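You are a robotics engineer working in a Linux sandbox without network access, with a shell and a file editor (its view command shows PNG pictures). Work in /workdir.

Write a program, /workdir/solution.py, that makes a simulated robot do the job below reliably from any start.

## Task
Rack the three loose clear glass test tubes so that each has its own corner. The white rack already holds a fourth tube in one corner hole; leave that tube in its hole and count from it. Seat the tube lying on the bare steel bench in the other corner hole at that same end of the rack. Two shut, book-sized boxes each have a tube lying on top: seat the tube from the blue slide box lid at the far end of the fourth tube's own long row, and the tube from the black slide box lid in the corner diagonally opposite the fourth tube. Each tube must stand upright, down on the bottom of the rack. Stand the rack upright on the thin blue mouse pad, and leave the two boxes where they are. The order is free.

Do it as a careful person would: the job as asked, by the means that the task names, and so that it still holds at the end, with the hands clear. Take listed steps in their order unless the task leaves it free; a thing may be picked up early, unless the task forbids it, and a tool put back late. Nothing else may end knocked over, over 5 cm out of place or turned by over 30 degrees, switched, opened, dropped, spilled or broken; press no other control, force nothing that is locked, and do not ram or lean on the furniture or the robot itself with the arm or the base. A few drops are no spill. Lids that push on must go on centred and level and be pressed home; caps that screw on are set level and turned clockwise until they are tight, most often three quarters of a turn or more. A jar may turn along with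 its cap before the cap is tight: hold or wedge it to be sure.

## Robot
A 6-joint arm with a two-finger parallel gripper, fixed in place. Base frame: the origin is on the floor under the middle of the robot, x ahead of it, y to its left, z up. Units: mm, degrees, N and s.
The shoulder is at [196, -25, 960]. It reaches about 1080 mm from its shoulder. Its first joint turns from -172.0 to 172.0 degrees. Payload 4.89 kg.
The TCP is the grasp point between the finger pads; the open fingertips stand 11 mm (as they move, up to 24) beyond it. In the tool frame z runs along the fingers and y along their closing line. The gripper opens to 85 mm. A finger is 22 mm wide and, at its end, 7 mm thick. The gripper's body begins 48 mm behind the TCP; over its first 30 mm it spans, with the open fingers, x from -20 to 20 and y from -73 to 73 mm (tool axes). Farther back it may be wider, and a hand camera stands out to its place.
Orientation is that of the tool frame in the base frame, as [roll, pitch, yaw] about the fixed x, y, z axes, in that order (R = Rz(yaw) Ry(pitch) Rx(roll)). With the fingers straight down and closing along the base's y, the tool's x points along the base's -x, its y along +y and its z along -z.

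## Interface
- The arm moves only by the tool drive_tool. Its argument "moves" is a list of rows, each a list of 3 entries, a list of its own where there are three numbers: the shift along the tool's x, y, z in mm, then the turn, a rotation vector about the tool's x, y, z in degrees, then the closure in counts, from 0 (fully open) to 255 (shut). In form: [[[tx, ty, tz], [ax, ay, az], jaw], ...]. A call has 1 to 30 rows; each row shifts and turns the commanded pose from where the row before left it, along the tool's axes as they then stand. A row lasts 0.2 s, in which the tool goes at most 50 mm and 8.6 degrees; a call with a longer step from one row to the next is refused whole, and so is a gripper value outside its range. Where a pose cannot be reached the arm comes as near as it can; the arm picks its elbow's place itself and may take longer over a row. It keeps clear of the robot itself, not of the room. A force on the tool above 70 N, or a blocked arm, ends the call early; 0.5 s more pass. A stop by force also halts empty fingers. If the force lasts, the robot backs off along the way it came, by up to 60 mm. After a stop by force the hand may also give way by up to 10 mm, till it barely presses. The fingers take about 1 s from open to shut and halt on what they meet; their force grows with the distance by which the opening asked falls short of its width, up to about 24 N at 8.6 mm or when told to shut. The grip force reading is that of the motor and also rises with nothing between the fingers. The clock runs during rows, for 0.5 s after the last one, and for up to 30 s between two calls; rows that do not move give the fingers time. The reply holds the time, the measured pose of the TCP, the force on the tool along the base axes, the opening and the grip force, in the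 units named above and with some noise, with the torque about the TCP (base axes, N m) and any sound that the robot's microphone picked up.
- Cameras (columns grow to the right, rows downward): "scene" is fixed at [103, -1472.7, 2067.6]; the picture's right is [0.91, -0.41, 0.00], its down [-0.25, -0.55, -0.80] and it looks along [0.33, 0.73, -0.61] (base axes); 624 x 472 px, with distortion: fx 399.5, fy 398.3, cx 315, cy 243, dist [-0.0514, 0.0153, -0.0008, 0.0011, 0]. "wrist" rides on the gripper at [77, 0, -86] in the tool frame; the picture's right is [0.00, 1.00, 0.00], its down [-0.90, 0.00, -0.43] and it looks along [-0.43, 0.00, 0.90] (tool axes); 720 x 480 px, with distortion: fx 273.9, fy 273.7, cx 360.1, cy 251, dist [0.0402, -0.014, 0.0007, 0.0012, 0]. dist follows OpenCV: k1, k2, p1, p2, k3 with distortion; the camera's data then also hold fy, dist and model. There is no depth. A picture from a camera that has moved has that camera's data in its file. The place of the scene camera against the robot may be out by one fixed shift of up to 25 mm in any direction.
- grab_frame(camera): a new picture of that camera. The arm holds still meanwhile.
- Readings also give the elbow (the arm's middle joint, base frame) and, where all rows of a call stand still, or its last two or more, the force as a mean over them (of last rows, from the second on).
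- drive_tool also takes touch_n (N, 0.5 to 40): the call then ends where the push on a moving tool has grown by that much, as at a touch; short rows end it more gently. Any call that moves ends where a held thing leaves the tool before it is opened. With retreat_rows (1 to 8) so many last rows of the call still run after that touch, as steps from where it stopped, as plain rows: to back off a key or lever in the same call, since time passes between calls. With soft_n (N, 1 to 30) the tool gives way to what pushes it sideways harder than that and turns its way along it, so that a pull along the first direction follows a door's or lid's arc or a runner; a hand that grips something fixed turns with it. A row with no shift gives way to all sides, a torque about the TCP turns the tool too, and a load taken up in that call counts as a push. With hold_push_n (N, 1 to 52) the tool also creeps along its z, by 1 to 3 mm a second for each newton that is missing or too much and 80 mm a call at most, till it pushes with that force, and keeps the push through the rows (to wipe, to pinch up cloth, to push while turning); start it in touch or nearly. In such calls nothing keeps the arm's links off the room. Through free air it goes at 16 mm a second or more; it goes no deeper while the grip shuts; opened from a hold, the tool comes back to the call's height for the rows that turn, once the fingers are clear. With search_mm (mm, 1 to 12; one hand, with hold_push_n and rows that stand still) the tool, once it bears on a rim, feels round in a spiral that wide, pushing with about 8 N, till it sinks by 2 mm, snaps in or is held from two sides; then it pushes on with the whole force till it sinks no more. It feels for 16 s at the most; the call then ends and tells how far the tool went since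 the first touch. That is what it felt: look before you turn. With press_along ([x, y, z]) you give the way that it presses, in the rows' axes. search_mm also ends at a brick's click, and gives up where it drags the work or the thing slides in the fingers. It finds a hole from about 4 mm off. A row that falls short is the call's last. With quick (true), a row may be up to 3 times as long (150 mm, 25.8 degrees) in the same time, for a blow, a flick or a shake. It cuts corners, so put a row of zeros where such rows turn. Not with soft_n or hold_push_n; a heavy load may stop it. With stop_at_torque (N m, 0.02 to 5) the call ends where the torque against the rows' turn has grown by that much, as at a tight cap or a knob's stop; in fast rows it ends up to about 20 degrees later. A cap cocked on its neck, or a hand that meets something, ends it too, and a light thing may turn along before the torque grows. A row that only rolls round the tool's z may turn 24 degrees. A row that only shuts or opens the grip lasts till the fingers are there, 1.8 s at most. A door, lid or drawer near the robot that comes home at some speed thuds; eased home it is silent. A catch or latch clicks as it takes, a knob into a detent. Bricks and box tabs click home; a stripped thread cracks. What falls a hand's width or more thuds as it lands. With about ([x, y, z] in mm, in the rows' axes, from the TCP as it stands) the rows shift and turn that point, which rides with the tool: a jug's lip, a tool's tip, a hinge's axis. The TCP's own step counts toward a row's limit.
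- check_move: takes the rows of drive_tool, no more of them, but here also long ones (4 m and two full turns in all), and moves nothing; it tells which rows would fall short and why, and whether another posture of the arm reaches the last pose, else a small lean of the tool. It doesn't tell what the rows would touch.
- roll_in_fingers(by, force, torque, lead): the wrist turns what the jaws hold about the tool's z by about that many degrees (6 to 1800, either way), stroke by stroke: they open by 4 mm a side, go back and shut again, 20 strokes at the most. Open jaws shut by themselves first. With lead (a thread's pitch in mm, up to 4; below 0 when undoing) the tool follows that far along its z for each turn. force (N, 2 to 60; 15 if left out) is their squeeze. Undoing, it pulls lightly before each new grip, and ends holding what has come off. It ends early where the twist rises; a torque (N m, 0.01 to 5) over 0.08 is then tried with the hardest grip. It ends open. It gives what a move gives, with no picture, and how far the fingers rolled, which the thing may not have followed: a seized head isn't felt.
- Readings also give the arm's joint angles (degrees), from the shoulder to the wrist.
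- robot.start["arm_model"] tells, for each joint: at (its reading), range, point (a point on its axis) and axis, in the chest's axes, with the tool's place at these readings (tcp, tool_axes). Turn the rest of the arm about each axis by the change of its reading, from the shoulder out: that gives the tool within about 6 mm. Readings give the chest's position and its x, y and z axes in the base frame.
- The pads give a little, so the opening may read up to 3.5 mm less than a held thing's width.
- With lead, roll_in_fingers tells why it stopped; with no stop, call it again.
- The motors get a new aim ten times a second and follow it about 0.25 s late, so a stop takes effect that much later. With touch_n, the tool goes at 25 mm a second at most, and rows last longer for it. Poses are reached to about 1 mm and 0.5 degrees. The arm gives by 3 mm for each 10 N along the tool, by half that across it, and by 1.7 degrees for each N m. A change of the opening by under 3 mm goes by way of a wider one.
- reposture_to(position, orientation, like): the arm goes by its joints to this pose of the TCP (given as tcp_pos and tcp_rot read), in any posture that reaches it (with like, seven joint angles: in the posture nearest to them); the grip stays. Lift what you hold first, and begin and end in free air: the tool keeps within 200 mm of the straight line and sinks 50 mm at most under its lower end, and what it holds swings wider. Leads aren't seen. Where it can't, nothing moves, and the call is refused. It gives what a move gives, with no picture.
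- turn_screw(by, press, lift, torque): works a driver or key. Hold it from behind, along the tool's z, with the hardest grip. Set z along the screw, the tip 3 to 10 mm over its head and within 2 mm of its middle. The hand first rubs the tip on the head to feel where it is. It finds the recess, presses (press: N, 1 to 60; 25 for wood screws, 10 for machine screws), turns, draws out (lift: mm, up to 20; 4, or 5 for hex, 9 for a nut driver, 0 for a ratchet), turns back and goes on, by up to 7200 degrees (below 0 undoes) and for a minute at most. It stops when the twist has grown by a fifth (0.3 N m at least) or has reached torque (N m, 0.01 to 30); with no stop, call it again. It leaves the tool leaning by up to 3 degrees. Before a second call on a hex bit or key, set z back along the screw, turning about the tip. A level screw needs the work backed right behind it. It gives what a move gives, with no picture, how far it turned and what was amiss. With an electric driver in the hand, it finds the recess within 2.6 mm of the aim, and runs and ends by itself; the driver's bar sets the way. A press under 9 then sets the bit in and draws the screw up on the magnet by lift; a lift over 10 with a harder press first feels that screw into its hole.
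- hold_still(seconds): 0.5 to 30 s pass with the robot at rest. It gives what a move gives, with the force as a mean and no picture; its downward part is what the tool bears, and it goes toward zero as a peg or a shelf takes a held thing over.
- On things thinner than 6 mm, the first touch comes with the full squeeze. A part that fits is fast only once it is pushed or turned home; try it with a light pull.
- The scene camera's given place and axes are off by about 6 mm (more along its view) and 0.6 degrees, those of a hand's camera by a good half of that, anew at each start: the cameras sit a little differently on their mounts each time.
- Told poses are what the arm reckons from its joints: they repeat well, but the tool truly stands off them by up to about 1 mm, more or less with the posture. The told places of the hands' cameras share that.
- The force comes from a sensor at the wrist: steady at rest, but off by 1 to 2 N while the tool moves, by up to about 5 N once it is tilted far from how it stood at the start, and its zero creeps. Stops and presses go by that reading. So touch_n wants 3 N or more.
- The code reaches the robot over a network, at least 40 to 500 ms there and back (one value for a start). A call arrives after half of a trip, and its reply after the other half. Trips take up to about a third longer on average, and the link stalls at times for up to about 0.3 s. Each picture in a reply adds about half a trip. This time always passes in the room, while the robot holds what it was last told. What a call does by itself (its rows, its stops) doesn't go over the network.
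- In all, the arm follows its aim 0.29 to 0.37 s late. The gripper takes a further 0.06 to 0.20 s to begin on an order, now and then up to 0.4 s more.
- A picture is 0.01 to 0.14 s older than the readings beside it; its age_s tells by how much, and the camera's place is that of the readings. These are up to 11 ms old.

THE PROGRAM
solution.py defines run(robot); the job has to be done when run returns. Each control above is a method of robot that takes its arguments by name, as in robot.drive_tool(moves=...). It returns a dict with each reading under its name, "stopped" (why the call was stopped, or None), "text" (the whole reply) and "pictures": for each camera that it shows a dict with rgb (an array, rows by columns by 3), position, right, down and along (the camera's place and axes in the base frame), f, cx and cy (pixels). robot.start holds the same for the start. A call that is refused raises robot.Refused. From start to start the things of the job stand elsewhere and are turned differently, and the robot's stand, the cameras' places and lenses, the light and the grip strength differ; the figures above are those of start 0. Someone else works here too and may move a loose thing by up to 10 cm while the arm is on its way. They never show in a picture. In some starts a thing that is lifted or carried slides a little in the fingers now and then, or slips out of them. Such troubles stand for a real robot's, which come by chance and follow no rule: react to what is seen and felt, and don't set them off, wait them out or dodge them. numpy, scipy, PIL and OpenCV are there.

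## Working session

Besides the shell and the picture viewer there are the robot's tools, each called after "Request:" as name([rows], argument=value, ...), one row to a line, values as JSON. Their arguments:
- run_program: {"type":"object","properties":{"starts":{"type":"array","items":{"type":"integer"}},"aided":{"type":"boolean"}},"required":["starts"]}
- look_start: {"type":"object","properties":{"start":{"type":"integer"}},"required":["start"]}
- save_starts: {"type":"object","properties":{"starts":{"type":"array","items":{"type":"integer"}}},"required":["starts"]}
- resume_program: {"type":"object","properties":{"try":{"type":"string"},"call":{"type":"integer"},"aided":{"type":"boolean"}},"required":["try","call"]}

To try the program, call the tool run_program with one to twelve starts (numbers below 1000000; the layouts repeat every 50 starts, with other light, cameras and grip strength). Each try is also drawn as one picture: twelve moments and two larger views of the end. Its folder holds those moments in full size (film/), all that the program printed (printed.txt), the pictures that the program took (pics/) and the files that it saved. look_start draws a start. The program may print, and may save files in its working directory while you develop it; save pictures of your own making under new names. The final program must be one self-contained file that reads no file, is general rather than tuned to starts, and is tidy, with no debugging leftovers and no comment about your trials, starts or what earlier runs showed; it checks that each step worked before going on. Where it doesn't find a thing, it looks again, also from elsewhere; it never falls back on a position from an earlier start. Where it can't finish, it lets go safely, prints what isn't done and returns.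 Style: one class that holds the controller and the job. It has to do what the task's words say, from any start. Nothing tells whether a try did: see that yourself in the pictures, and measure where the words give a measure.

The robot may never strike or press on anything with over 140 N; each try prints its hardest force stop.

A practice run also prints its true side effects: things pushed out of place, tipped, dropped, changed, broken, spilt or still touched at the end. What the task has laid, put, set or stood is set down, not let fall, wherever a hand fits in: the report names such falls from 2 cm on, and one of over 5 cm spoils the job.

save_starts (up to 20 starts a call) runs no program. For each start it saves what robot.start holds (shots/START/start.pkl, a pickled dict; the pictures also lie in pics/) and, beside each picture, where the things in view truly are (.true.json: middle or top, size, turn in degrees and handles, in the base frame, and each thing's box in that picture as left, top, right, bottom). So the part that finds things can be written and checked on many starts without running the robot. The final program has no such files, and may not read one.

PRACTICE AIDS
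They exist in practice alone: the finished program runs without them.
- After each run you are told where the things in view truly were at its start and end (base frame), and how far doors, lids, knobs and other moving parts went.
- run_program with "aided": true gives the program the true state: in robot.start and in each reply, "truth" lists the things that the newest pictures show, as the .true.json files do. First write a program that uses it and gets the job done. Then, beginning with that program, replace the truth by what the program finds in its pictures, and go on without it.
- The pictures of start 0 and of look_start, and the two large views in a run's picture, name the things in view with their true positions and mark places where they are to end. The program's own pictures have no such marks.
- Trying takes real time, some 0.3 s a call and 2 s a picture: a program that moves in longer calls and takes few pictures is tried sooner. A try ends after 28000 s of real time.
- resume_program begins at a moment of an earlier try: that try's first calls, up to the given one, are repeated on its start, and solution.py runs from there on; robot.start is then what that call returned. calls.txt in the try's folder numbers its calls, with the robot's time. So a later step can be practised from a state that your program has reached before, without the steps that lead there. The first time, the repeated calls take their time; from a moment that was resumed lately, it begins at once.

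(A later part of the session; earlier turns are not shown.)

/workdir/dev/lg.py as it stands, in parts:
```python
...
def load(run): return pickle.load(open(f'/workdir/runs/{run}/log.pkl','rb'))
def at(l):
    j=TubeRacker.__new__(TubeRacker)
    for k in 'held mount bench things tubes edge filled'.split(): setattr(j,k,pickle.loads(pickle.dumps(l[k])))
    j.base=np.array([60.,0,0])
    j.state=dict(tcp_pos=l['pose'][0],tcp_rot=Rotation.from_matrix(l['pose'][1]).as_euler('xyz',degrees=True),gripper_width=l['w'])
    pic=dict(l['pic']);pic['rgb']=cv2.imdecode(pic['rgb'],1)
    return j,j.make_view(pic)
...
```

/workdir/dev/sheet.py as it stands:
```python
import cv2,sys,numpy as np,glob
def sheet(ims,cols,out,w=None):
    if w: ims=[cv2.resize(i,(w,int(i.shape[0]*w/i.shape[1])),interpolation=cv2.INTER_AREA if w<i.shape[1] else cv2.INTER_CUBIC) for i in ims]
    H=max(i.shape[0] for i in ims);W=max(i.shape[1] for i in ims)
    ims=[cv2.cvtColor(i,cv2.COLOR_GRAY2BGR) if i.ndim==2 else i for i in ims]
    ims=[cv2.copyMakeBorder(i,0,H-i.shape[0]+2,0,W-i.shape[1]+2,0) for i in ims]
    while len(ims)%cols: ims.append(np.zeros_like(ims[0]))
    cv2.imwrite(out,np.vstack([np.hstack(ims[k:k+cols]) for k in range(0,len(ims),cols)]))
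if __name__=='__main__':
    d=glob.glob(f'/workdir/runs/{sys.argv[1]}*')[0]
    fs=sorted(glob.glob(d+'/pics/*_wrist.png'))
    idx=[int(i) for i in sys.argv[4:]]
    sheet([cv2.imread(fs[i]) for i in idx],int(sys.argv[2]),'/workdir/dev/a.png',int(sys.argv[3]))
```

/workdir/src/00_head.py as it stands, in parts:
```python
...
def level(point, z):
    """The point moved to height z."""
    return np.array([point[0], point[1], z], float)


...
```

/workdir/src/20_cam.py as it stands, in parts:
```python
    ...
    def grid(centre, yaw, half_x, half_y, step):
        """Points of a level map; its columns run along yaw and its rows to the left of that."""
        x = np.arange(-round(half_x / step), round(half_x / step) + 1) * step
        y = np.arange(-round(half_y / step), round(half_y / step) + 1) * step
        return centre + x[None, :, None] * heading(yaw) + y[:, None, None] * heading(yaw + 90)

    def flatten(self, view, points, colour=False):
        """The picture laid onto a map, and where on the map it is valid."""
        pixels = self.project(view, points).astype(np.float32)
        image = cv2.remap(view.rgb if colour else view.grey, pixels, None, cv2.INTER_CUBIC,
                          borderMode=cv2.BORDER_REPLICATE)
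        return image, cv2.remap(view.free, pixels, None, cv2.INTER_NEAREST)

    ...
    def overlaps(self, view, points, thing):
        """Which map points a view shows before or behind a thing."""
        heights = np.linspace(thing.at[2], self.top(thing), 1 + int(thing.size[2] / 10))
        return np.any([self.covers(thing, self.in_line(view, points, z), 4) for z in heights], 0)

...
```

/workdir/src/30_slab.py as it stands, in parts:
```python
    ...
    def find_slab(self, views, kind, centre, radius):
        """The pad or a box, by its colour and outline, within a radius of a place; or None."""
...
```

```bash
cd /workdir; cat dev/debug.py dev/lg.py dev/moves.py dev/build.sh; cat runs/010_start10/trace.txt | cut -c1-220
```

```text
import pickle as _pk, traceback as _tb
_LOG=[];_LINES=[];_DEPTH=[0]
np.set_printoptions(precision=1,suppress=True,linewidth=200)
def _f(x):
    if isinstance(x,Record):
        if hasattr(x,'rgb'): return f'view{x.n}'
        return '{'+' '.join(f'{k}={_f(v)}' for k,v in vars(x).items() if k not in('size','support','spheres'))+'}'
    if isinstance(x,(float,np.floating)): return f'{x:.2f}'
    if isinstance(x,np.ndarray):
        if x.shape==(3,3): return f'R(az{azimuth(np.cross(x[:,1],-UP)):.0f} t{np.degrees(np.arctan2(x[2,0],-x[2,2])):.0f})'
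        return np.array2string(x,precision=2 if np.abs(x).max()<20 else 1)
    if isinstance(x,(list,tuple)): return '('+','.join(_f(i) for i in x)+')'
    if isinstance(x,dict): return '{'+','.join(f'{k}:{_f(v)}' for k,v in x.items())+'}'
    return str(x)
def _say(s): _LINES.append('  '*_DEPTH[0]+s)
def _wrap(n,deep):
    f=getattr(TubeRacker,n)
    def g(self,*a,**k):
        if deep: _say(f'> {n}{_f(a)} t={self.state["time_s"]}');_DEPTH[0]+=1
        try: r=f(self,*a,**k)
        finally: _DEPTH[0]-=deep
        if deep: _say(f'< {n} {_f(r)}')
        elif n in('feel','grip'): _say(f'{n}{_f(a)} {_f(r)} p={self.state["tcp_pos"]} F={self.state["force"]} w={self.opening()}')
        elif n=='travel':
            if not r: _say(f'TRAVEL FAILED {_f(a)}')
        elif n=='drive':
            if not r: _say(f'STOP {self.state["stopped"].replace("the force on the tool changed by as much as was asked","touch").split(";")[0]} call{_CALLS[0]} w={self.opening()} '+' | '.join(l for l in self.state['text'].split('\n') if 'sound' in l or 'heard' in l))
        elif n=='gauge_tube': _say(f'gauge {r} {_f(getattr(self,"gauged",None))} {_f(self.held)}')
        else: _say(f'{n}{_f(a)} -> {_f(r)}')
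        return r
    setattr(TubeRacker,n,g)
for _n in 'survey calibrate inspect_rack examine find_tube move_rack pick lay_down bring_nearer seat rack_tube take_stock withdraw'.split():
    if hasattr(TubeRacker,_n): _wrap(_n,1)
for _n in 'feel grip travel drive note_rack fit_tube fit_mount spot_on_bench carry_level standing_tubes racking_grasp gauge_tube sight_rack'.split():
    if hasattr(TubeRacker,_n): _wrap(_n,0)
_CALLS=[0]
class _Spy:
    def __init__(s,r): s.r=r;s.start=r.start;s.last=None;s.Refused=r.Refused
    def __getattr__(s,n):
        def g(**k):
            _CALLS[0]+=1;o=getattr(s.r,n)(**k)
            if n=='grab_frame': s.last=o
            for key in o:
                if 'sound' in key or 'heard' in key: _say(f'SOUND {o[key]} call{_CALLS[0]}')
            return o
        return g
_snap=TubeRacker.snap
def _snap2(self):
    v=_snap(self);v.n=len(_LOG);o=self.robot.last
    pic=dict(o['pictures']['wrist']);pic['rgb']=cv2.imencode('.png',pic['rgb'])[1]
    _LOG.append(dict(pic=pic,w=self.opening(),pose=self.pose(),truth=o.get('truth'),held=self.held,call=_CALLS[0],mount=self.mount,bench=self.bench,
        things=_pk.loads(_pk.dumps(self.things)),tubes=_pk.loads(_pk.dumps(self.tubes)),edge=self.edge,filled=list(self.filled)))
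    if self.held is not None and o.get('truth') and hasattr(self.held,'axis'):
        p,R=self.pose();c=p+R@self.held.middle
        t=min((t for t in o['truth'] if t['name']=='test tube'),key=lambda t:np.linalg.norm(t['centre']-c))
        _say(f'view{v.n} call{_CALLS[0]} held err(tool) {_f(R.T@(t["centre"]-c))} tilt {t["tilt"]} yaw {t["yaw"]} want {np.degrees(np.arcsin((R@self.held.axis)[2])):.1f}')
    return v
TubeRacker.snap=_snap2
def run(robot):
    try: TubeRacker(_Spy(robot)).run()
    except Exception: print(_tb.format_exc()[-900:])
    finally:
        open('trace.txt','w').write('\n'.join(_LINES)+'\n');_pk.dump(_LOG,open('log.pkl','wb'))
import glob,pickle,sys,time,json
import numpy as np,cv2
from sheet import sheet
src=''.join(open(f).read() for f in sorted(glob.glob('/workdir/src/[0-9]*.py')))
exec(compile(src,'job','exec'))
np.set_printoptions(precision=1,suppress=True,linewidth=200)
def load(run): return pickle.load(open(f'/workdir/runs/{run}/log.pkl','rb'))
def at(l):
    j=TubeRacker.__new__(TubeRacker)
    for k in 'held mount bench things tubes edge filled'.split(): setattr(j,k,pickle.loads(pickle.dumps(l[k])))
    j.base=np.array([60.,0,0])
    j.state=dict(tcp_pos=l['pose'][0],tcp_rot=Rotation.from_matrix(l['pose'][1]).as_euler('xyz',degrees=True),gripper_width=l['w'])
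    pic=dict(l['pic']);pic['rgb']=cv2.imdecode(pic['rgb'],1)
    return j,j.make_view(pic)
def held_truth(l):
    p,R=l['pose'];c=p+R@l['held'].middle
    t=min((t for t in l['truth'] if t['name']=='test tube'),key=lambda t:np.linalg.norm(t['centre']-c))
    a=R@l['held'].axis
    # tilt is the elevation measured in the hand's plane
    h=np.cross(R[:,1],UP);h/=np.linalg.norm(h)
    if t['tilt']<80:
        h=h*np.sign(h@a);ax=np.cos(np.radians(t['tilt']))*h+np.sin(np.radians(t['tilt']))*UP
    else:
        h=-h*np.sign(h@R[:,2]);h=-h
        ax=np.cos(np.radians(t['tilt']))*h+np.sin(np.radians(t['tilt']))*UP
    return R.T@(t['centre']-p),R.T@ax,t
import pickle,sys,numpy as np
for r in sys.argv[1:]:
    L=pickle.load(open(f'/workdir/runs/{r}/log.pkl','rb'));seen={}
    out=[]
    for i,l in enumerate(L):
        for t in l['truth'] or []:
            if 'centre' not in t or t['name'] in('rack top',) or 'monitor' in t['name']: continue
            c=np.array(t['centre']);k=seen.setdefault(t['name'],[])
            if t['name']=='test tube' and c[2]>900: continue
            if not any(np.linalg.norm(c-o)<3 for o in k):
                k.append(c)
                if t['name'] in('test tube','test tube rack','mouse pad','slide box lid') or len(k)>3: out.append(f"{t['name'].split()[-1]}@{i}:{int(c[0])},{int(c[1])}")
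    print(r,' '.join(out))
#!/bin/bash
cd /workdir; cat src/[0-9]*.py > solution.py
[ "$1" = debug ] && cat dev/debug.py >> solution.py
python3 -m py_compile solution.py && wc -l solution.py
> take_stock() t=0.0
  > survey() t=1.7
  < survey (view0,view1,view2,view3,view4)
  note_rack((view0,view1,view2,view3,view4),[ 500. -555.  850.],520) -> {at=[ 385.3 -593.8  850. ] yaw=110.76 score=0.98}
  > calibrate((view0,view1,view2,view3,view4)) t=36.5
    fit_mount((view5,view6,view7,view8,view9,view0,view1,view2,view3,view4),{at=[ 666. -508.  850.] yaw=138.00 score=0.75}) -> ([ 1.31 -1.25 -0.53 -0.24  0.1   0.13],853.16,0.20)
    fit_mount((view5,view6,view7,view8,view9,view0,view1,view2,view3,view4),{at=[ 666. -508.  850.] yaw=138.00 score=0.75}) -> ([ 1.31 -1.21 -0.52 -0.24  0.1   0.13],853.16,0.19)
  < calibrate (view5,view6,view7,view8,view9)
  spot_on_bench((view0,view1,view2,view3,view4,view10,view11,view12,view13)) -> ({at=[ 504.2 -432.6  858.2] yaw=48.00 score=0.59},{at=[ 429.4 -522.8  858.2] yaw=52.00 score=0.12},{at=[ 583.  -342.1  858.2] yaw=48.00 scor
  > inspect_rack() t=88.8
    note_rack((view14),[ 385.3 -593.8  850.2],130) -> {at=[ 384.1 -591.3  850.2] yaw=110.83 score=0.98}
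    standing_tubes((view14),{at=[ 384.1 -591.3  850.2] yaw=110.83 score=0.98},((-1,-1),(-1,1),(1,-1),(1,1))) -> [0.71 0.17 0.21 0.23]
  < inspect_rack {(-1, -1):0.71,(-1, 1):0.17,(1, -1):0.21,(1, 1):0.23}
< take_stock None
> rack_tube(bench,(-1,1)) t=117.9
  > move_rack() t=117.9
    grip(85.00) 85.20 p=[422.5, -631.3, 1066.4] F=[0.2, 0.7, 0.6] w=85.2
    note_rack((view15),[ 384.1 -591.3  850.2],130) -> {at=[ 383.9 -591.3  850.2] yaw=110.81 score=0.97}
    feel([ -0.  -0. -70.],4.00,5.00) False p=[384.2, -590.6, 909.4] F=[0.4, 0.4, 0.0] w=85.2
    grip(0) 67.60 p=[384.2, -590.6, 909.7] F=[0.0, -0.5, 0.4] w=67.6
    carry_level([ 650.5 -492.4  912.9],R(az45 t0)) -> True
    feel([ -0.   -0.  -33.7],2.50) False p=[650.1, -492.4, 921.0] F=[0.6, 0.3, -0.6] w=67.6
    STOP stopped in row 17: touch call60 w=67.6 
    feel([ -0.   -0.  -11.3],0.70) True p=[650.5, -492.3, 912.4] F=[0.3, 0.1, 1.1] w=67.6
    grip(85.00) 85.20 p=[650.5, -492.3, 912.5] F=[-0.6, -0.2, 0.2] w=85.2
  < move_rack None
  > inspect_rack() t=152.1
    note_rack((view16),[ 650.5 -492.4  853.2],130) -> {at=[ 651.7 -492.4  853.2] yaw=404.52 score=0.98}
    standing_tubes((view16),{at=[ 651.7 -492.4  853.2] yaw=404.52 score=0.98},((-1,-1),(-1,1),(1,-1),(1,1))) -> [0.68 0.17 0.24 0.23]
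  < inspect_rack {(-1, -1):0.68,(-1, 1):0.17,(1, -1):0.24,(1, 1):0.23}
  grip(85.00) 85.20 p=[613.3, -529.5, 1070.2] F=[-0.2, 0.2, -0.1] w=85.2
  > find_tube(bench) t=156.5
    > examine({at=[ 504.2 -432.6  858.2] yaw=48.00 score=0.59}) t=156.5
      fit_tube((view17,view18),{at=[ 504.2 -432.6  858.2] yaw=48.00 score=0.59},65) -> {at=[ 509.9 -423.5  858.2] yaw=-130.92 score=0.66 ends=0.56 sure=0.29}
    < examine {at=[ 509.9 -423.5  858.2] yaw=-130.92 score=0.66 ends=0.56 sure=0.29}
  < find_tube {at=[ 509.9 -423.5  858.2] yaw=-130.92 score=0.66 ends=0.56 sure=0.29}
  racking_grasp(bench,{at=[ 509.9 -423.5  858.2] yaw=-130.92 score=0.66 ends=0.56 sure=0.29}) -> ([ 480.3 -457.8  878.1],R(az49 t15))
  > pick(bench,{at=[ 509.9 -423.5  858.2] yaw=-130.92 score=0.66 ends=0.56 sure=0.29},([ 480.3 -457.8  878.1],R(az49 t15))) t=164.3
    grip(34.00) 34.40 p=[421.7, -520.1, 929.9] F=[-0.4, 0.6, -0.1] w=34.4
    fit_tube((view19),{at=[ 509.9 -423.5  858.2] yaw=-130.92 score=0.66 ends=0.56 sure=0.29},12) -> {at=[ 510.7 -424.7  858.2] yaw=-131.56 score=0.71 ends=0.52 sure=0.18}
    feel([ -0.  -0. -37.],4.00) False p=[480.9, -456.6, 886.4] F=[-0.6, -0.1, 0.4] w=34.4
    feel([-0.   -0.   -8.34]) False p=[481.8, -456.7, 877.6] F=[-0.6, -0.1, 0.5] w=34.4
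    grip(0) 16.10 p=[480.6, -457.4, 878.2] F=[-0.5, -0.4, 0.2] w=16.1
  < pick True
  > seat((-1,1)) t=183.9
    view20 call87 held err(tool) [-1.85  1.18  0.58] tilt 43 yaw -46.0 want 40.0
    note_rack((view20),[ 651.7 -492.4  853.2],130) -> {at=[ 652.1 -492.2  853.2] yaw=404.73 score=0.81}
    sight_rack() -> True
    feel([ -0.  -0. -33.],3.00) False p=[638.7, -478.3, 1054.2] F=[-0.1, -2.2, 3.3] w=15.5
    STOP stopped in row 17: touch call92 w=15.5 
    feel([ -0.  -0. -26.],0.70) True p=[638.6, -478.5, 1045.2] F=[0.5, -2.5, 3.5] w=15.5
    view21 call95 held err(tool) [-1.83  0.63  0.2 ] tilt 93 yaw 135.0 want 89.7
    view22 call98 held err(tool) [-1.69  0.91  0.09] tilt 93 yaw 135.0 want 89.7
    gauge True ([-6.4],[-1.2],0.52) {width=15.50 middle=[35.5  0.  31.9] axis=[-0.95  0.   -0.32]}
    feel([-0. -0. -7.],2.50) False p=[573.9, -521.0, 1052.3] F=[0.3, -2.5, 3.2] w=15.5
    feel([ -0.  -0. -15.],1.00,6.00) False p=[573.7, -520.6, 1037.8] F=[0.9, -2.2, 2.8] w=15.5
    feel([ -0.  -0. -55.],2.00,6.00) False p=[572.6, -520.2, 981.9] F=[0.4, -2.2, 2.6] w=15.5
    STOP stopped in row 12: touch call105 w=15.5 
    feel([ -0.  -0. -14.],0.70) True p=[572.3, -520.1, 976.0] F=[0.5, -2.6, 3.3] w=15.5
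    grip(28.00) 27.60 p=[572.4, -520.0, 977.1] F=[0.3, -2.4, 2.5] w=27.6
  < seat None
  grip(85.00) 85.20 p=[534.5, -481.0, 996.8] F=[-0.1, -2.8, 2.6] w=85.2
  > inspect_rack() t=236.7
    note_rack((view23),[ 652.1 -492.2  853.2],130) -> {at=[ 652.  -492.2  853.2] yaw=404.46 score=0.95}
    standing_tubes((view23),{at=[ 652.  -492.2  853.2] yaw=404.46 score=0.95},((-1,-1),(-1,1),(1,-1),(1,1))) -> [0.71 0.6  0.22 0.24]
  < inspect_rack {(-1, -1):0.71,(-1, 1):0.60,(1, -1):0.22,(1, 1):0.24}
< rack_tube None
> rack_tube(blue,(1,-1)) t=244.3
  grip(85.00) 85.20 p=[615.2, -529.2, 1070.2] F=[-0.5, 0.1, -0.3] w=85.2
  > find_tube(blue) t=245.7
    > examine({at=[ 762.9 -348.4  892.2] yaw=132.00 score=0.63}) t=245.7
      fit_tube((view24,view25),{at=[ 762.9 -348.4  892.2] yaw=132.00 score=0.63},65) -> {at=[ 766.5 -353.   892.2] yaw=-47.48 score=0.69 ends=0.48 sure=0.24}
    < examine {at=[ 766.5 -353.   892.2] yaw=-47.48 score=0.69 ends=0.48 sure=0.24}
  < find_tube {at=[ 766.5 -353.   892.2] yaw=-47.48 score=0.69 ends=0.48 sure=0.24}
  racking_grasp(blue,{at=[ 766.5 -353.   892.2] yaw=-47.48 score=0.69 ends=0.48 sure=0.24}) -> None
  > bring_nearer(blue,{at=[ 766.5 -353.   892.2] yaw=-47.48 score=0.69 ends=0.48 sure=0.24}) t=253.2
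    > pick(blue,{at=[ 766.5 -353.   892.2] yaw=-47.48 score=0.69 ends=0.48 sure=0.24},([ 766.5 -353.   910. ],R(az-47 t0))) t=253.2
      grip(34.00) 34.10 p=[681.1, -334.8, 963.7] F=[-0.4, -0.4, -0.1] w=34.1
      fit_tube((view26),{at=[ 766.5 -353.   892.2] yaw=-47.48 score=0.69 ends=0.48 sure=0.24},12) -> {at=[ 765.6 -352.2  892.2] yaw=-48.00 score=0.76 ends=0.47 sure=0.20}
      feel([ -0.  -0. -37.],4.00) False p=[766.5, -353.6, 918.0] F=[0.0, 0.2, 0.8] w=34.1
      feel([-0.   -0.   -7.95]) False p=[766.2, -353.6, 909.6] F=[0.1, -0.1, 0.2] w=34.1
      grip(0) 14.90 p=[766.3, -352.5, 909.5] F=[0.2, 0.2, 0.1] w=14.9
    < pick True
    > lay_down(blue) t=281.8
      racking_grasp(blue,{at=[ 418.8 -626.1  858.2] score=1.00 yaw=169.92}) -> ([ 374.1 -618.2  878.1],R(az-10 t15))
      feel([ -0.  -0. -32.],2.50) False p=[419.8, -627.5, 881.6] F=[0.4, -0.3, 0.0] w=14.9
      STOP stopped in row 14: touch call136 w=14.9 
      feel([-0.  -0.  -9.2],0.70) True p=[419.9, -627.7, 874.4] F=[-0.4, -0.2, 0.6] w=14.9
      grip(34.00) 34.40 p=[420.0, -627.5, 875.7] F=[-0.4, 0.4, 0.4] w=34.4
    < lay_down None
  < bring_nearer None
  grip(85.00) 85.20 p=[419.9, -627.4, 925.1] F=[-0.3, 0.2, -0.5] w=85.2
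  > find_tube(blue) t=302.1
    > examine({at=[ 418.8 -626.1  858.2] score=1.00 yaw=169.92}) t=302.1
      fit_tube((view27,view28),{at=[ 418.8 -626.1  858.2] score=1.00 yaw=169.92},65) -> {at=[ 420.4 -627.1  858.2] yaw=169.52 score=0.60 ends=0.51 sure=0.26}
    < examine {at=[ 420.4 -627.1  858.2] yaw=169.52 score=0.60 ends=0.51 sure=0.26}
  < find_tube {at=[ 420.4 -627.1  858.2] yaw=169.52 score=0.60 ends=0.51 sure=0.26}
  racking_grasp(blue,{at=[ 420.4 -627.1  858.2] yaw=169.52 score=0.60 ends=0.51 sure=0.26}) -> ([ 375.8 -618.8  878.1],R(az-10 t15))
  > pick(blue,{at=[ 420.4 -627.1  858.2] yaw=169.52 score=0.60 ends=0.51 sure=0.26},([ 375.8 -618.8  878.1],R(az-10 t15))) t=309.3
    grip(34.00) 34.10 p=[403.3, -622.1, 930.3] F=[0.7, 0.4, 0.5] w=34.1
    fit_tube((view29),{at=[ 420.4 -627.1  858.2] yaw=169.52 score=0.60 ends=0.51 sure=0.26},12) -> {at=[ 419.6 -627.1  858.2] yaw=170.08 score=0.69 ends=0.50 sure=0.20}
    feel([ -0.  -0. -37.],4.00) False p=[375.8, -618.8, 886.1] F=[-0.2, -0.5, 0.3] w=34.1
    feel([-0.   -0.   -8.04]) False p=[375.6, -618.6, 877.8] F=[-0.3, 0.0, 0.0] w=34.1
    grip(0) 16.10 p=[375.8, -619.8, 877.9] F=[0.1, -0.5, 0.5] w=16.1
  < pick True
  > seat((1,-1)) t=335.0
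    view30 call162 held err(tool) [-2.2   0.13 -0.03] tilt 42 yaw -46.0 want 40.0
    note_rack((view30),[ 652.  -492.2  853.2],130) -> {at=[ 651.4 -492.2  853.2] yaw=404.17 score=0.78}
    sight_rack() -> True
    feel([ -0.  -0. -33.],3.00) False p=[637.5, -477.6, 1056.0] F=[0.3, -2.9, 2.7] w=15.5
    STOP stopped in row 18: touch call167 w=15.5 
    feel([ -0.  -0. -26.],0.70) True p=[637.6, -477.4, 1045.6] F=[0.5, -2.6, 3.5] w=15.5
    view31 call170 held err(tool) [-1.76  0.32 -0.47] tilt 92 yaw 132.0 want 89.9
    view32 call173 held err(tool) [-2.53  0.6  -0.68] tilt 92 yaw 132.0 want 89.9
    gauge True ([-4.2],[-1.2],0.53) {width=15.50 middle=[35.6  0.  31.2] axis=[-0.95  0.   -0.3 ]}
    feel([-0. -0. -7.],2.50) False p=[704.2, -437.0, 1051.3] F=[0.1, -2.4, 2.8] w=15.5
    feel([ -0.  -0. -15.],1.00,6.00) False p=[703.9, -437.0, 1036.2] F=[0.0, -2.2, 2.8] w=15.5
    feel([ -0.  -0. -55.],2.00,6.00) False p=[703.8, -436.7, 979.7] F=[0.6, -2.7, 3.5] w=15.5
    STOP stopped in row 10: touch call180 w=15.5 
    feel([ -0.  -0. -14.],0.70) True p=[703.1, -436.4, 975.4] F=[0.3, -2.3, 3.6] w=15.5
    grip(28.00) 27.60 p=[702.8, -436.5, 976.6] F=[0.2, -2.2, 3.1] w=27.6
  < seat None
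  grip(85.00) 85.20 p=[665.0, -397.2, 996.1] F=[-0.4, -2.2, 2.3] w=85.2
  > inspect_rack() t=389.4
    note_rack((view33),[ 651.4 -492.2  853.2],130) -> {at=[ 652.1 -492.6  853.2] yaw=404.31 score=0.93}
    standing_tubes((view33),{at=[ 652.1 -492.6  853.2] yaw=404.31 score=0.93},((-1,-1),(-1,1),(1,-1),(1,1))) -> [0.69 0.57 0.63 0.29]
  < inspect_rack {(-1, -1):0.69,(-1, 1):0.57,(1, -1):0.63,(1, 1):0.29}
< rack_tube None
> rack_tube(black,(1,1)) t=396.9
  > move_rack() t=396.9
    grip(85.00) 85.20 p=[614.6, -529.6, 1070.3] F=[-0.3, -0.3, -0.1] w=85.2
    note_rack((view34),[ 652.1 -492.6  853.2],130) -> {at=[ 652.2 -492.3  853.2] yaw=404.72 score=0.94}
    STOP stopped in row 18: touch call195 w=85.2 
    feel([ -0.  -0. -70.],4.00,5.00) True p=[657.8, -488.6, 939.2] F=[-0.2, 0.5, 1.4] w=85.2
    grip(85.00) 85.20 p=[657.5, -487.5, 939.4] F=[-0.2, -0.1, 0.7] w=85.2
  < move_rack None
  > inspect_rack() t=411.6
    note_rack((view35),[ 652.2 -492.3  853.2],130) -> {at=[ 652.2 -492.1  853.2] yaw=404.74 score=0.93}
    standing_tubes((view35),{at=[ 652.2 -492.1  853.2] yaw=404.74 score=0.93},((-1,-1),(-1,1),(1,-1),(1,1))) -> [0.67 0.59 0.61 0.24]
  < inspect_rack {(-1, -1):0.67,(-1, 1):0.59,(1, -1):0.61,(1, 1):0.24}
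  > move_rack() t=414.4
    grip(85.00) 85.20 p=[615.2, -529.1, 1069.8] F=[-0.3, -0.2, 0.0] w=85.2
    note_rack((view36),[ 652.2 -492.1  853.2],130) -> {at=[ 652.1 -492.2  853.2] yaw=404.92 score=0.93}
    STOP stopped in row 18: touch call207 w=85.2 
    feel([ -0.  -0. -70.],4.00,5.00) True p=[658.2, -487.1, 939.5] F=[-0.3, 0.1, 0.5] w=85.2
    grip(85.00) 85.20 p=[658.2, -487.2, 939.6] F=[-0.5, 0.1, 0.6] w=85.2
  < move_rack None
  > inspect_rack() t=429.2
    note_rack((view37),[ 652.1 -492.2  853.2],130) -> {at=[ 651.6 -492.3  853.2] yaw=404.63 score=0.92}
    standing_tubes((view37),{at=[ 651.6 -492.3  853.2] yaw=404.63 score=0.92},((-1,-1),(-1,1),(1,-1),(1,1))) -> [0.71 0.58 0.59 0.28]
  < inspect_rack {(-1, -1):0.71,(-1, 1):0.58,(1, -1):0.59,(1, 1):0.28}
  > move_rack() t=432.0
    grip(85.00) 85.20 p=[614.8, -529.0, 1070.1] F=[-0.6, 0.2, -0.7] w=85.2
    note_rack((view38),[ 651.6 -492.3  853.2],130) -> {at=[ 652.  -492.3  853.2] yaw=404.99 score=0.94}
    STOP stopped in row 18: touch call219 w=85.2 
    feel([ -0.  -0. -70.],4.00,5.00) True p=[657.6, -487.9, 938.9] F=[-0.1, -0.3, 1.5] w=85.2
    grip(85.00) 85.20 p=[657.3, -487.0, 939.3] F=[-0.5, -0.6, 1.0] w=85.2
  < move_rack None
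  > inspect_rack() t=446.7
    note_rack((view39),[ 652.  -492.3  853.2],130) -> {at=[ 651.6 -492.2  853.2] yaw=404.54 score=0.92}
    standing_tubes((view39),{at=[ 651.6 -492.2  853.2] yaw=404.54 score=0.92},((-1,-1),(-1,1),(1,-1),(1,1))) -> [0.7  0.57 0.63 0.25]
  < inspect_rack {(-1, -1):0.70,(-1, 1):0.57,(1, -1):0.63,(1, 1):0.25}
  > move_rack() t=449.5
    grip(85.00) 85.20 p=[615.5, -529.6, 1070.0] F=[-0.6, 0.3, -0.2] w=85.2
    note_rack((view40),[ 651.6 -492.2  853.2],130) -> {at=[ 651.9 -492.4  853.2] yaw=404.99 score=0.94}
    STOP stopped in row 18: touch call231 w=85.2 
    feel([ -0.  -0. -70.],4.00,5.00) True p=[657.8, -487.4, 939.6] F=[-0.2, 0.2, 0.8] w=85.2
    grip(85.00) 85.20 p=[657.7, -487.5, 939.7] F=[-0.6, 0.1, 1.0] w=85.2
  < move_rack None
  > inspect_rack() t=464.3
    note_rack((view41),[ 651.9 -492.4  853.2],130) -> {at=[ 652.2 -492.4  853.2] yaw=404.56 score=0.92}
    standing_tubes((view41),{at=[ 652.2 -492.4  853.2] yaw=404.56 score=0.92},((-1,-1),(-1,1),(1,-1),(1,1))) -> [0.71 0.58 0.56 0.23]
  < inspect_rack {(-1, -1):0.71,(-1, 1):0.58,(1, -1):0.56,(1, 1):0.23}
  > move_rack() t=467.1
    grip(85.00) 85.20 p=[615.2, -528.9, 1069.9] F=[0.1, -0.4, -0.2] w=85.2
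    note_rack((view42),[ 652.2 -492.4  853.2],130) -> {at=[ 651.8 -492.2  853.2] yaw=405.02 score=0.95}
    STOP stopped in row 18: touch call243 w=85.2 
    feel([ -0.  -0. -70.],4.00,5.00) True p=[656.8, -488.1, 938.5] F=[0.4, -0.2, 1.2] w=85.2
    grip(85.00) 85.20 p=[656.7, -488.1, 938.6] F=[0.5, 0.1, 1.6] w=85.2
  < move_rack None
  > inspect_rack() t=481.9
    note_rack((view43),[ 651.8 -492.2  853.2],130) -> {at=[ 651.5 -492.2  853.2] yaw=404.54 score=0.92}
    standing_tubes((view43),{at=[ 651.5 -492.2  853.2] yaw=404.54 score=0.92},((-1,-1),(-1,1),(1,-1),(1,1))) -> [0.71 0.57 0.59 0.27]
  < inspect_rack {(-1, -1):0.71,(-1, 1):0.57,(1, -1):0.59,(1, 1):0.27}
  > move_rack() t=484.8
    grip(85.00) 85.20 p=[614.7, -529.4, 1069.4] F=[-0.3, -0.3, -0.1] w=85.2
    note_rack((view44),[ 651.5 -492.2  853.2],130) -> {at=[ 652.1 -492.4  853.2] yaw=404.86 score=0.94}
    STOP stopped in row 18: touch call255 w=85.2 
    feel([ -0.  -0. -70.],4.00,5.00) True p=[657.4, -487.4, 939.3] F=[0.0, 0.3, 1.9] w=85.2
    grip(85.00) 85.20 p=[657.3, -487.5, 939.4] F=[-0.3, 0.0, 2.0] w=85.2
  < move_rack None
  > inspect_rack() t=499.5
    note_rack((view45),[ 652.1 -492.4  853.2],130) -> {at=[ 651.4 -492.1  853.2] yaw=404.53 score=0.93}
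    standing_tubes((view45),{at=[ 651.4 -492.1  853.2] yaw=404.53 score=0.93},((-1,-1),(-1,1),(1,-1),(1,1))) -> [0.73 0.53 0.57 0.24]
  < inspect_rack {(-1, -1):0.73,(-1, 1):0.53,(1, -1):0.57,(1, 1):0.24}
> withdraw() t=502.3
< withdraw None
```

```bash
cd /workdir/dev; python3 moves.py 010_start1 010_start8 010_start9 010_start10 010_start11 010_start12; cat > t_pad.py <<'E'
from lg import *
import sys
for r in sys.argv[1:]:
    L=load(r);prev=None;print(r)
    tp=[t for l in L for t in l['truth'] or [] if t['name']=='mouse pad']
    print(' true',tp[0]['centre'],tp[0].get('yaw'),tp[0].get('size'),tp[-1]['centre'])
    for i,l in enumerate(L):
        p=l['things'].get('pad')
        if p is not None and (prev is None or (p.at!=prev.at).any() or p.yaw!=prev.yaw):
            print('  ',i,(p.at-tp[0]['centre'])[:2],round(p.yaw,1),round(p.score,2));prev=p
E
python3 t_pad.py 010_start10 010_start12 010_start11 010_start9; grep -h -E "gauge|STOP.*(leaves|left)|Stopped" ../runs/010_start{1,8,9,11,12}/trace.txt | cut -c1-150
```

```text
010_start1 tube@0:514,-394 tube@0:769,-252 tube@0:217,-759 rack@0:386,-663 pad@0:643,-486 lid@0:233,-799 lid@3:834,-240 rack@15:630,-464
010_start8 tube@0:603,-358 tube@0:875,-293 tube@0:346,-827 rack@0:450,-662 pad@0:770,-477 lid@0:905,-240 lid@2:304,-799 rack@16:760,-457 tube@27:451,-661
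010_start9 tube@0:626,-337 tube@0:897,-163 tube@0:262,-795 rack@0:495,-566 pad@0:734,-441 lid@0:269,-764 lid@1:870,-205 rack@15:717,-426 tube@34:482,-552
010_start10 tube@0:510,-423 tube@0:765,-352 tube@0:197,-861 rack@0:383,-591 pad@0:662,-503 lid@0:799,-276 lid@4:198,-834 rack@16:651,-492 tube@27:420,-627
010_start11 tube@0:571,-295 tube@0:789,-269 tube@0:265,-831 rack@0:441,-583 pad@0:699,-477 lid@0:834,-240 lid@4:234,-799 rack@17:687,-460
010_start12 tube@0:594,-393 tube@0:846,-266 tube@0:275,-800 rack@0:397,-658 pad@0:697,-547 lid@0:834,-240 lid@4:234,-799 rack@16:681,-533
010_start10
 true [662.0, -503.0, 851.0] 139.0 [256.0, 214.0, 3.0] [662.0, -503.0, 851.0]
   5 [ 4. -5.] 138.0 0.75
   10 [ 4. -5.] 138.0 0.75
   34 [ 6. -9.] 162.0 0.38
010_start12
 true [697.0, -547.0, 851.0] 137.0 [256.0, 214.0, 3.0] [697.0, -547.0, 851.0]
   5 [-1.2 -2.9] 135.0 0.72
   10 [-1.2 -2.9] 135.0 0.72
   17 [ 0.8 -4.9] 138.0 0.54
010_start11
 true [699.0, -477.0, 851.0] -130.0 [256.0, 214.0, 3.0] [699.0, -477.0, 851.0]
   6 [ 2.8 -0.9] 49.5 0.69
   11 [ 2.8 -0.9] 49.5 0.69
   18 [0.8 5.1] 49.5 0.54
   25 [-1.2  3.1] 49.5 0.54
010_start9
 true [734.0, -441.0, 851.0] -130.0 [256.0, 214.0, 3.0] [734.0, -441.0, 851.0]
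   4 [0.  1.1] 49.5 0.65
   9 [0.  1.1] 49.5 0.65
   16 [-2.   3.1] 49.5 0.55
   23 [0.  5.1] 49.5 0.55
    gauge True ([0.8],[-0.4],0.61) {width=16.10 middle=[38.9  0.  30.8] axis=[-0.97  0.   -0.25]}
    gauge True ([2.2],[-0.4],0.62) {width=16.10 middle=[38.7  0.  30.3] axis=[-0.97  0.   -0.24]}
    gauge True ([-3.],[-0.4],0.51) {width=15.60 middle=[25.1  0.  28.6] axis=[-0.96  0.   -0.29]}
    gauge True ([-1.6],[0.4],0.52) {width=15.60 middle=[34.   0.  29.6] axis=[-0.96  0.   -0.28]}
    gauge True ([-1.],[0.4],0.57) {width=15.60 middle=[33.4  0.  30.2] axis=[-0.96  0.   -0.27]}
    gauge True ([-8.4],[-0.4],0.50) {width=15.60 middle=[30.2  0.  31.1] axis=[-0.93  0.   -0.36]}
    gauge True ([-0.4],[-1.2],0.50) {width=15.60 middle=[32.3  0.  30. ] axis=[-0.96  0.   -0.26]}
    gauge True ([0.4],[-1.2],0.49) {width=15.60 middle=[34.7  0.  29.5] axis=[-0.97  0.   -0.25]}
    gauge True ([0.],[-1.6],0.49) {width=15.60 middle=[34.9  0.  30. ] axis=[-0.96  0.   -0.27]}
    gauge True ([-14.6],[0.8],0.47) {width=15.10 middle=[19.4  0.  27.6] axis=[-0.9   0.   -0.44]}
    gauge True ([-2.4],[1.2],0.53) {width=15.50 middle=[23.5  0.  27.5] axis=[-0.96  0.   -0.29]}
    gauge True ([-1.8],[1.6],0.59) {width=15.50 middle=[32.3  0.  28.9] axis=[-0.96  0.   -0.28]}
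    gauge True ([-17.6],[-0.8],0.47) {width=15.50 middle=[30.1  0.  32.6] axis=[-0.89  0.   -0.45]}
    gauge True ([-7.2],[-0.8],0.56) {width=15.50 middle=[38.3  0.  33.1] axis=[-0.94 -0.   -0.33]}
    gauge True ([-3.4],[-0.8],0.54) {width=16.00 middle=[39.1  0.  32.1] axis=[-0.96  0.   -0.29]}
```

```bash
cd /workdir; python3 - <<'E'
import json,glob
for s in range(30):
    fs=sorted(glob.glob(f'shots/{s}/pics/*scene*.true.json'))
    if not fs: print(s,'none');continue
    T=json.load(open(fs[0]))
    T=T if isinstance(T,list) else T.get('things',T)
    o=[]
    for t in T:
        if t['name'] in('mouse pad','slide box lid','test tube rack','slide box'):
            o.append(f"{t['name'].split()[-1]} {[round(x) for x in t['centre'][:2]]} {t.get('yaw')}")
    print(s,' | '.join(o))
E
ls runs/010_start10 runs/010_start10/film
```

```text
0 rack [422, -629] 154.0 | pad [699, -477] -130.0 | lid [234, -799] -45.0 | box [234, -799] -45.0
1 rack [386, -663] 66.0 | pad [643, -486] -133.0 | lid [233, -799] -45.0 | box [233, -799] -45.0
2 rack [424, -566] 45.0 | pad [664, -441] -130.0
3 rack [398, -608] 93.0 | pad [699, -477] -130.0
4 rack [454, -529] 77.0 | pad [734, -441] -130.0 | lid [269, -764] -45.0 | box [269, -764] -45.0
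5 rack [424, -636] 45.0 | pad [664, -512] -130.0 | lid [198, -834] -45.0 | box [198, -834] -45.0
6 rack [383, -650] 137.0 | pad [699, -477] -130.0 | lid [234, -799] -45.0 | box [234, -799] -45.0
7 rack [359, -619] 88.0 | pad [664, -512] -130.0
8 rack [450, -662] 132.0 | pad [770, -477] -130.0
9 rack [495, -566] 45.0 | pad [734, -441] -130.0 | lid [269, -764] -45.0
10 rack [383, -591] 111.0 | pad [662, -503] 139.0
11 rack [441, -583] 106.0 | pad [699, -477] -130.0 | lid [834, -240] -135.0 | box [834, -240] -135.0
12 rack [397, -658] -169.0 | pad [697, -547] 137.0
13 rack [434, -655] 56.0 | pad [734, -512] -130.0
14 rack [402, -614] 71.0 | pad [699, -548] -130.0
15 rack [462, -638] -173.0 | pad [755, -556] 45.0
16 rack [395, -616] 172.0 | pad [734, -441] -130.0
17 rack [460, -672] 45.0 | pad [717, -539] -49.0
18 rack [460, -601] 45.0 | pad [699, -477] -130.0
19 rack [393, -616] 171.0 | pad [740, -431] 141.0 | lid [269, -764] -45.0 | box [269, -764] -45.0
20 rack [376, -590] 86.0 | pad [628, -477] -130.0 | lid [764, -240] -135.0 | box [764, -240] -135.0
21 rack [425, -650] 49.0 | pad [696, -522] -47.0 | lid [198, -764] -45.0 | box [198, -764] -45.0
22 rack [412, -701] -133.0 | pad [709, -539] 130.0
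23 rack [492, -600] 123.0 | pad [770, -477] -130.0
24 rack [364, -578] 171.0 | pad [709, -571] 133.0 | lid [198, -764] -45.0 | box [198, -764] -45.0
25 rack [482, -645] 133.0 | pad [734, -512] -130.0
26 rack [439, -746] -153.0 | pad [690, -566] -134.0
27 rack [456, -646] 102.0 | pad [734, -512] -130.0
28 rack [380, -623] -154.0 | pad [699, -477] -130.0 | lid [834, -240] -135.0 | box [834, -240] -135.0
29 rack [376, -675] 93.0 | pad [716, -471] -45.0 | lid [834, -240] -135.0 | box [834, -240] -135.0
runs/010_start10:
calls.txt
film
film.png
log.pkl
pics
printed.txt
solution.py
trace.txt

runs/010_start10/film:
00_0s.png
01_16s.png
02_50s.png
03_77s.png
04_131s.png
05_157s.png
06_199s.png
07_243s.png
08_308s.png
09_365s.png
10_454s.png
11_507s.png
```

```bash
cd /workdir/dev; cat sheet.py; cat > t_pad2.py <<'E'
from lg import *
ims=[]
for r,i in (('010_start10',16),('010_start10',33),('010_start12',16),('010_start9',22)):
    l=load(r)[i];j,v=at(l)
    ims.append(v.rgb.astype(np.uint8)[...,::-1])
cv2.imwrite('/tmp/a.png',np.vstack([np.hstack(ims[:2]),np.hstack(ims[2:])]))
E
python3 t_pad2.py
```

```text
import cv2,sys,numpy as np,glob
def sheet(ims,cols,out,w=None):
    if w: ims=[cv2.resize(i,(w,int(i.shape[0]*w/i.shape[1])),interpolation=cv2.INTER_AREA if w<i.shape[1] else cv2.INTER_CUBIC) for i in ims]
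    H=max(i.shape[0] for i in ims);W=max(i.shape[1] for i in ims)
    ims=[cv2.cvtColor(i,cv2.COLOR_GRAY2BGR) if i.ndim==2 else i for i in ims]
    ims=[cv2.copyMakeBorder(i,0,H-i.shape[0]+2,0,W-i.shape[1]+2,0) for i in ims]
    while len(ims)%cols: ims.append(np.zeros_like(ims[0]))
    cv2.imwrite(out,np.vstack([np.hstack(ims[k:k+cols]) for k in range(0,len(ims),cols)]))
if __name__=='__main__':
    d=glob.glob(f'/workdir/runs/{sys.argv[1]}*')[0]
    fs=sorted(glob.glob(d+'/pics/*_wrist.png'))
    idx=[int(i) for i in sys.argv[4:]]
    sheet([cv2.imread(fs[i]) for i in idx],int(sys.argv[2]),'/workdir/dev/a.png',int(sys.argv[3]))
```

View /tmp/a.png

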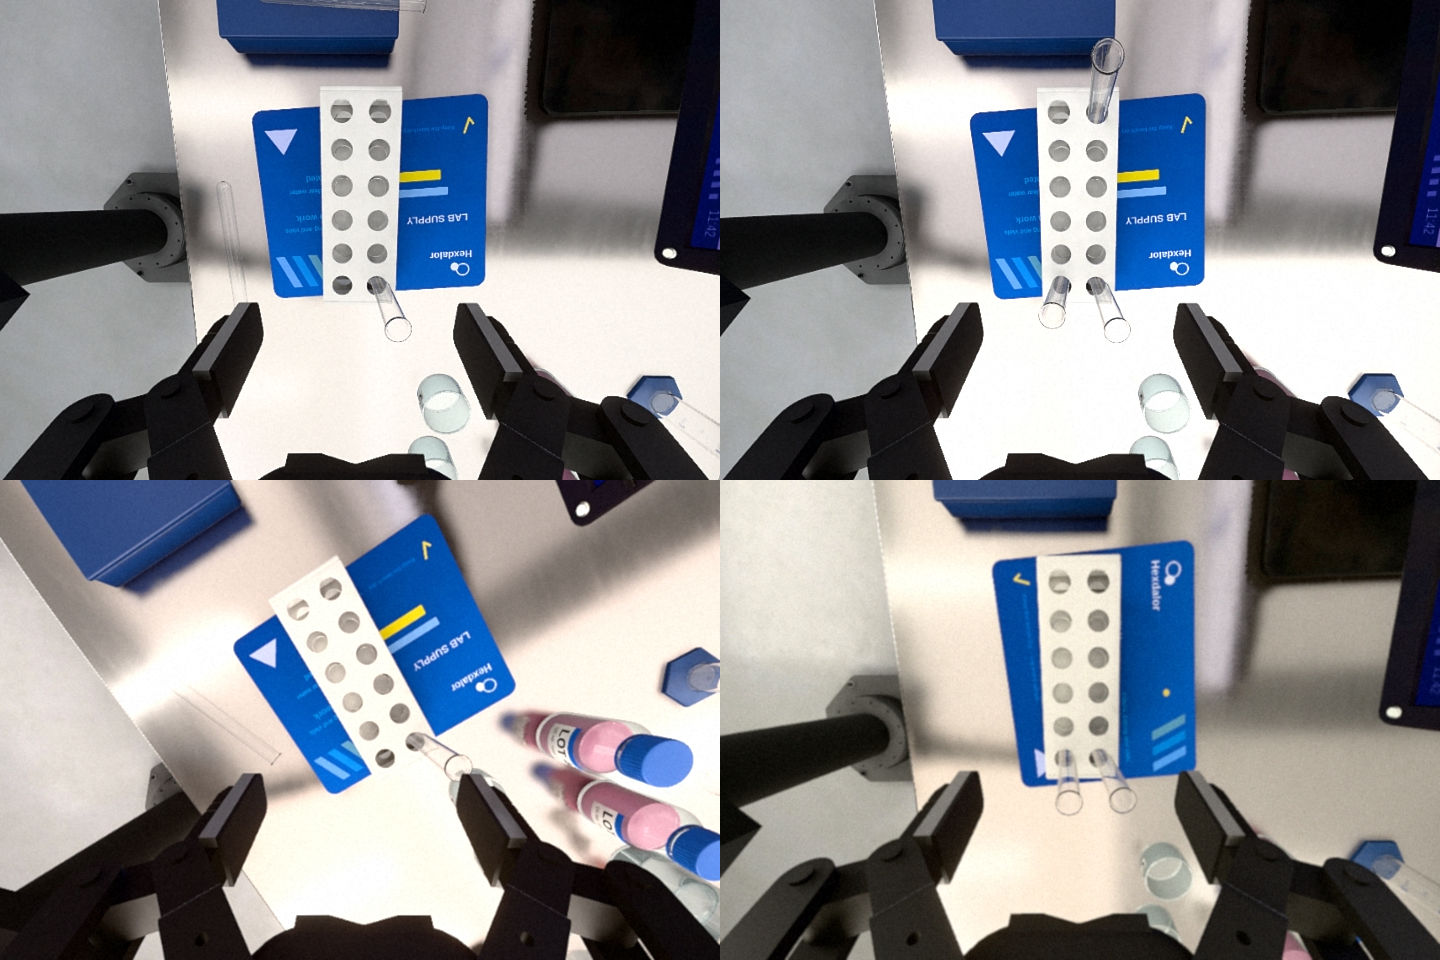

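```bash
cd /workdir/dev; cat > t_pad3.py <<'E'
from lg import *
import glob
for d in sorted(glob.glob('/workdir/runs/0[01][089]_start*')):
    r=d.split('/')[-1]
    try: L=load(r)
    except Exception as e: continue
    out=[]
    for name,z in (('mouse pad',853),('slide box lid',884)):
      vals=[]
      for i in range(0,len(L),2):
        l=L[i]
        if 'pad' not in l['things']: continue
        j,v=at(l)
        ts=[t for t in l['truth'] or [] if t['name']==name and t['centre'][0]>500]
        if not ts: continue
        t=ts[0]
        pts=j.grid(level(t['centre'],z),t['yaw'],90,70,4)
        im,ok=j.flatten(v,pts,True)
        if 'rack' in j.things: ok=ok*~j.overlaps(v,pts,j.things['rack'])
        if ok.mean()<0.3: continue
        c=im[ok>0]
        ratio=np.maximum(c[:,0],0)/np.maximum(c[:,2],1)
        vals.append([np.percentile(ratio,50),np.percentile(ratio,70),np.median(c[:,2])/np.percentile(v.grey[::4,::4],92),np.median(c[:,1]/np.maximum(c[:,2],1))])
      vals=np.array(vals)
      out.append(' '.join(f'{a:.2f}-{b:.2f}' for a,b in zip(np.percentile(vals,5,axis=0),np.percentile(vals,95,axis=0))))
    print(r,' || '.join(out))
E
python3 t_pad3.py
```

```text
008_start2 0.00-0.01 0.01-0.04 0.74-0.84 0.48-0.48 || 0.38-0.51 0.42-0.58 0.52-0.57 0.59-0.65
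009_start0 0.00-0.01 0.01-0.02 0.74-0.87 0.47-0.48 || 0.39-0.49 0.46-0.53 0.50-0.58 0.59-0.63
009_start1 0.00-0.01 0.01-0.03 0.67-0.78 0.48-0.49 || 0.33-0.40 0.35-0.45 0.47-0.51 0.58-0.61
009_start3 0.00-0.01 0.01-0.03 0.74-0.93 0.47-0.47 || 0.30-0.53 0.33-0.58 0.58-0.63 0.55-0.66
009_start4 0.00-0.01 0.01-0.02 0.71-0.90 0.48-0.49 || 0.40-0.52 0.46-0.57 0.53-0.61 0.60-0.67
009_start5 0.00-0.01 0.00-0.01 0.70-0.86 0.48-0.49 || 0.30-0.46 0.35-0.55 0.48-0.57 0.56-0.64
009_start6 0.00-0.01 0.01-0.02 0.71-0.92 0.46-0.47 || 0.40-0.49 0.43-0.54 0.53-0.61 0.59-0.64
009_start7 0.00-0.01 0.01-0.01 0.68-0.74 0.48-0.49 || 0.34-0.49 0.37-0.58 0.44-0.52 0.58-0.65
009_start8 0.01-0.01 0.02-0.02 0.68-0.81 0.45-0.46 || 0.23-0.44 0.26-0.49 0.40-0.50 0.50-0.59
010_start1 0.00-0.01 0.01-0.03 0.68-0.79 0.48-0.49 || 0.34-0.42 0.35-0.45 0.47-0.54 0.58-0.62
010_start10 0.00-0.01 0.01-0.02 0.64-0.83 0.45-0.46 || 0.31-0.39 0.35-0.42 0.46-0.53 0.54-0.58
010_start11 0.00-0.01 0.01-0.06 0.64-0.82 0.48-0.49 || 0.27-0.40 0.34-0.42 0.42-0.53 0.55-0.61
010_start12 0.00-0.01 0.01-0.02 0.71-0.89 0.48-0.48 || 0.40-0.52 0.46-0.64 0.49-0.58 0.58-0.64
010_start8 0.00-0.01 0.01-0.02 0.62-0.81 0.46-0.46 || 0.27-0.46 0.30-0.52 0.40-0.50 0.52-0.60
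010_start9 0.00-0.01 0.01-0.10 0.64-0.91 0.48-0.49 || 0.35-0.49 0.40-0.53 0.47-0.62 0.59-0.66
```

```bash
cd /workdir/dev; cat > t_pad4.py <<'E'
from lg import *
L=load('010_start10')
for i in (16,23,33,34,35):
    l=L[i];j,v=at(l)
    f0=j.best_match
    def bm(feature,points,kernel,angles,allowed):
        r=f0(feature,points,kernel,angles,allowed);print(i,r)
        if len(angles)>20: cv2.imwrite(f'/tmp/f{i}.png',cv2.resize(np.uint8(feature*120+128),None,fx=5,fy=5,interpolation=0))
        return r
    j.best_match=bm
    print(j.find_slab([v],'pad',j.things['pad'].at,120))
sheet([cv2.imread(f'/tmp/f{i}.png') for i in (16,23,33)],3,'/tmp/a.png')
E
python3 t_pad4.py
```

```text
16 (array([ 666. , -508. ,  853.2]), 168.0, 0.369914710521698)
16 (array([ 668. , -510. ,  853.2]), 162.0, 0.37849605083465576)
None
23 (array([ 666. , -508. ,  853.2]), 168.0, 0.3591736853122711)
23 (array([ 668. , -512. ,  853.2]), 162.0, 0.38022083044052124)
namespace(at=array([ 668. , -512. ,  850.2]), yaw=162.0, size=(256.0, 214.0, 3.0), score=0.38022083044052124)
33 (array([ 666. , -508. ,  853.2]), 168.0, 0.3647072911262512)
33 (array([ 668. , -512. ,  853.2]), 162.0, 0.38076770305633545)
namespace(at=array([ 668. , -512. ,  850.2]), yaw=162.0, size=(256.0, 214.0, 3.0), score=0.38076770305633545)
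34 (array([ 650. , -500. ,  853.2]), 12.0, 0.2796122431755066)
34 (array([ 648. , -500. ,  853.2]), 12.0, 0.2998843193054199)
None
35 (array([ 668. , -506. ,  853.2]), 168.0, 0.3496916890144348)
35 (array([ 668. , -510. ,  853.2]), 162.0, 0.37930089235305786)
None
```

View /tmp/a.png

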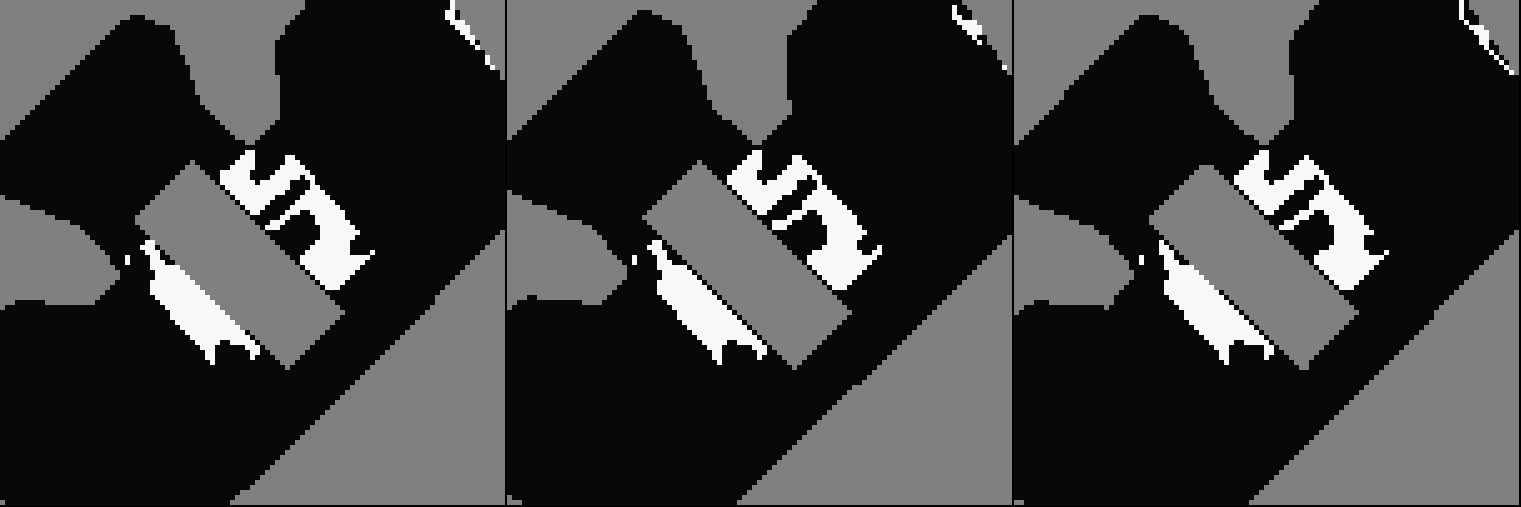

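```bash
cd /workdir; sed -n 190,197p runs/010_start10/calls.txt | cut -c1-250; python3 - <<'E'
import cv2
a=cv2.imread('runs/010_start10/film/10_454s.png');print(a.shape)
E
```

```text
190 400.2 s drive_tool
191 401.3 s hold_still
192 401.4 s grab_frame
193 402.8 s drive_tool
194 404.1 s drive_tool
195 408.2 s drive_tool
196 409.1 s drive_tool
197 411.6 s drive_tool
(400, 640, 3)
```

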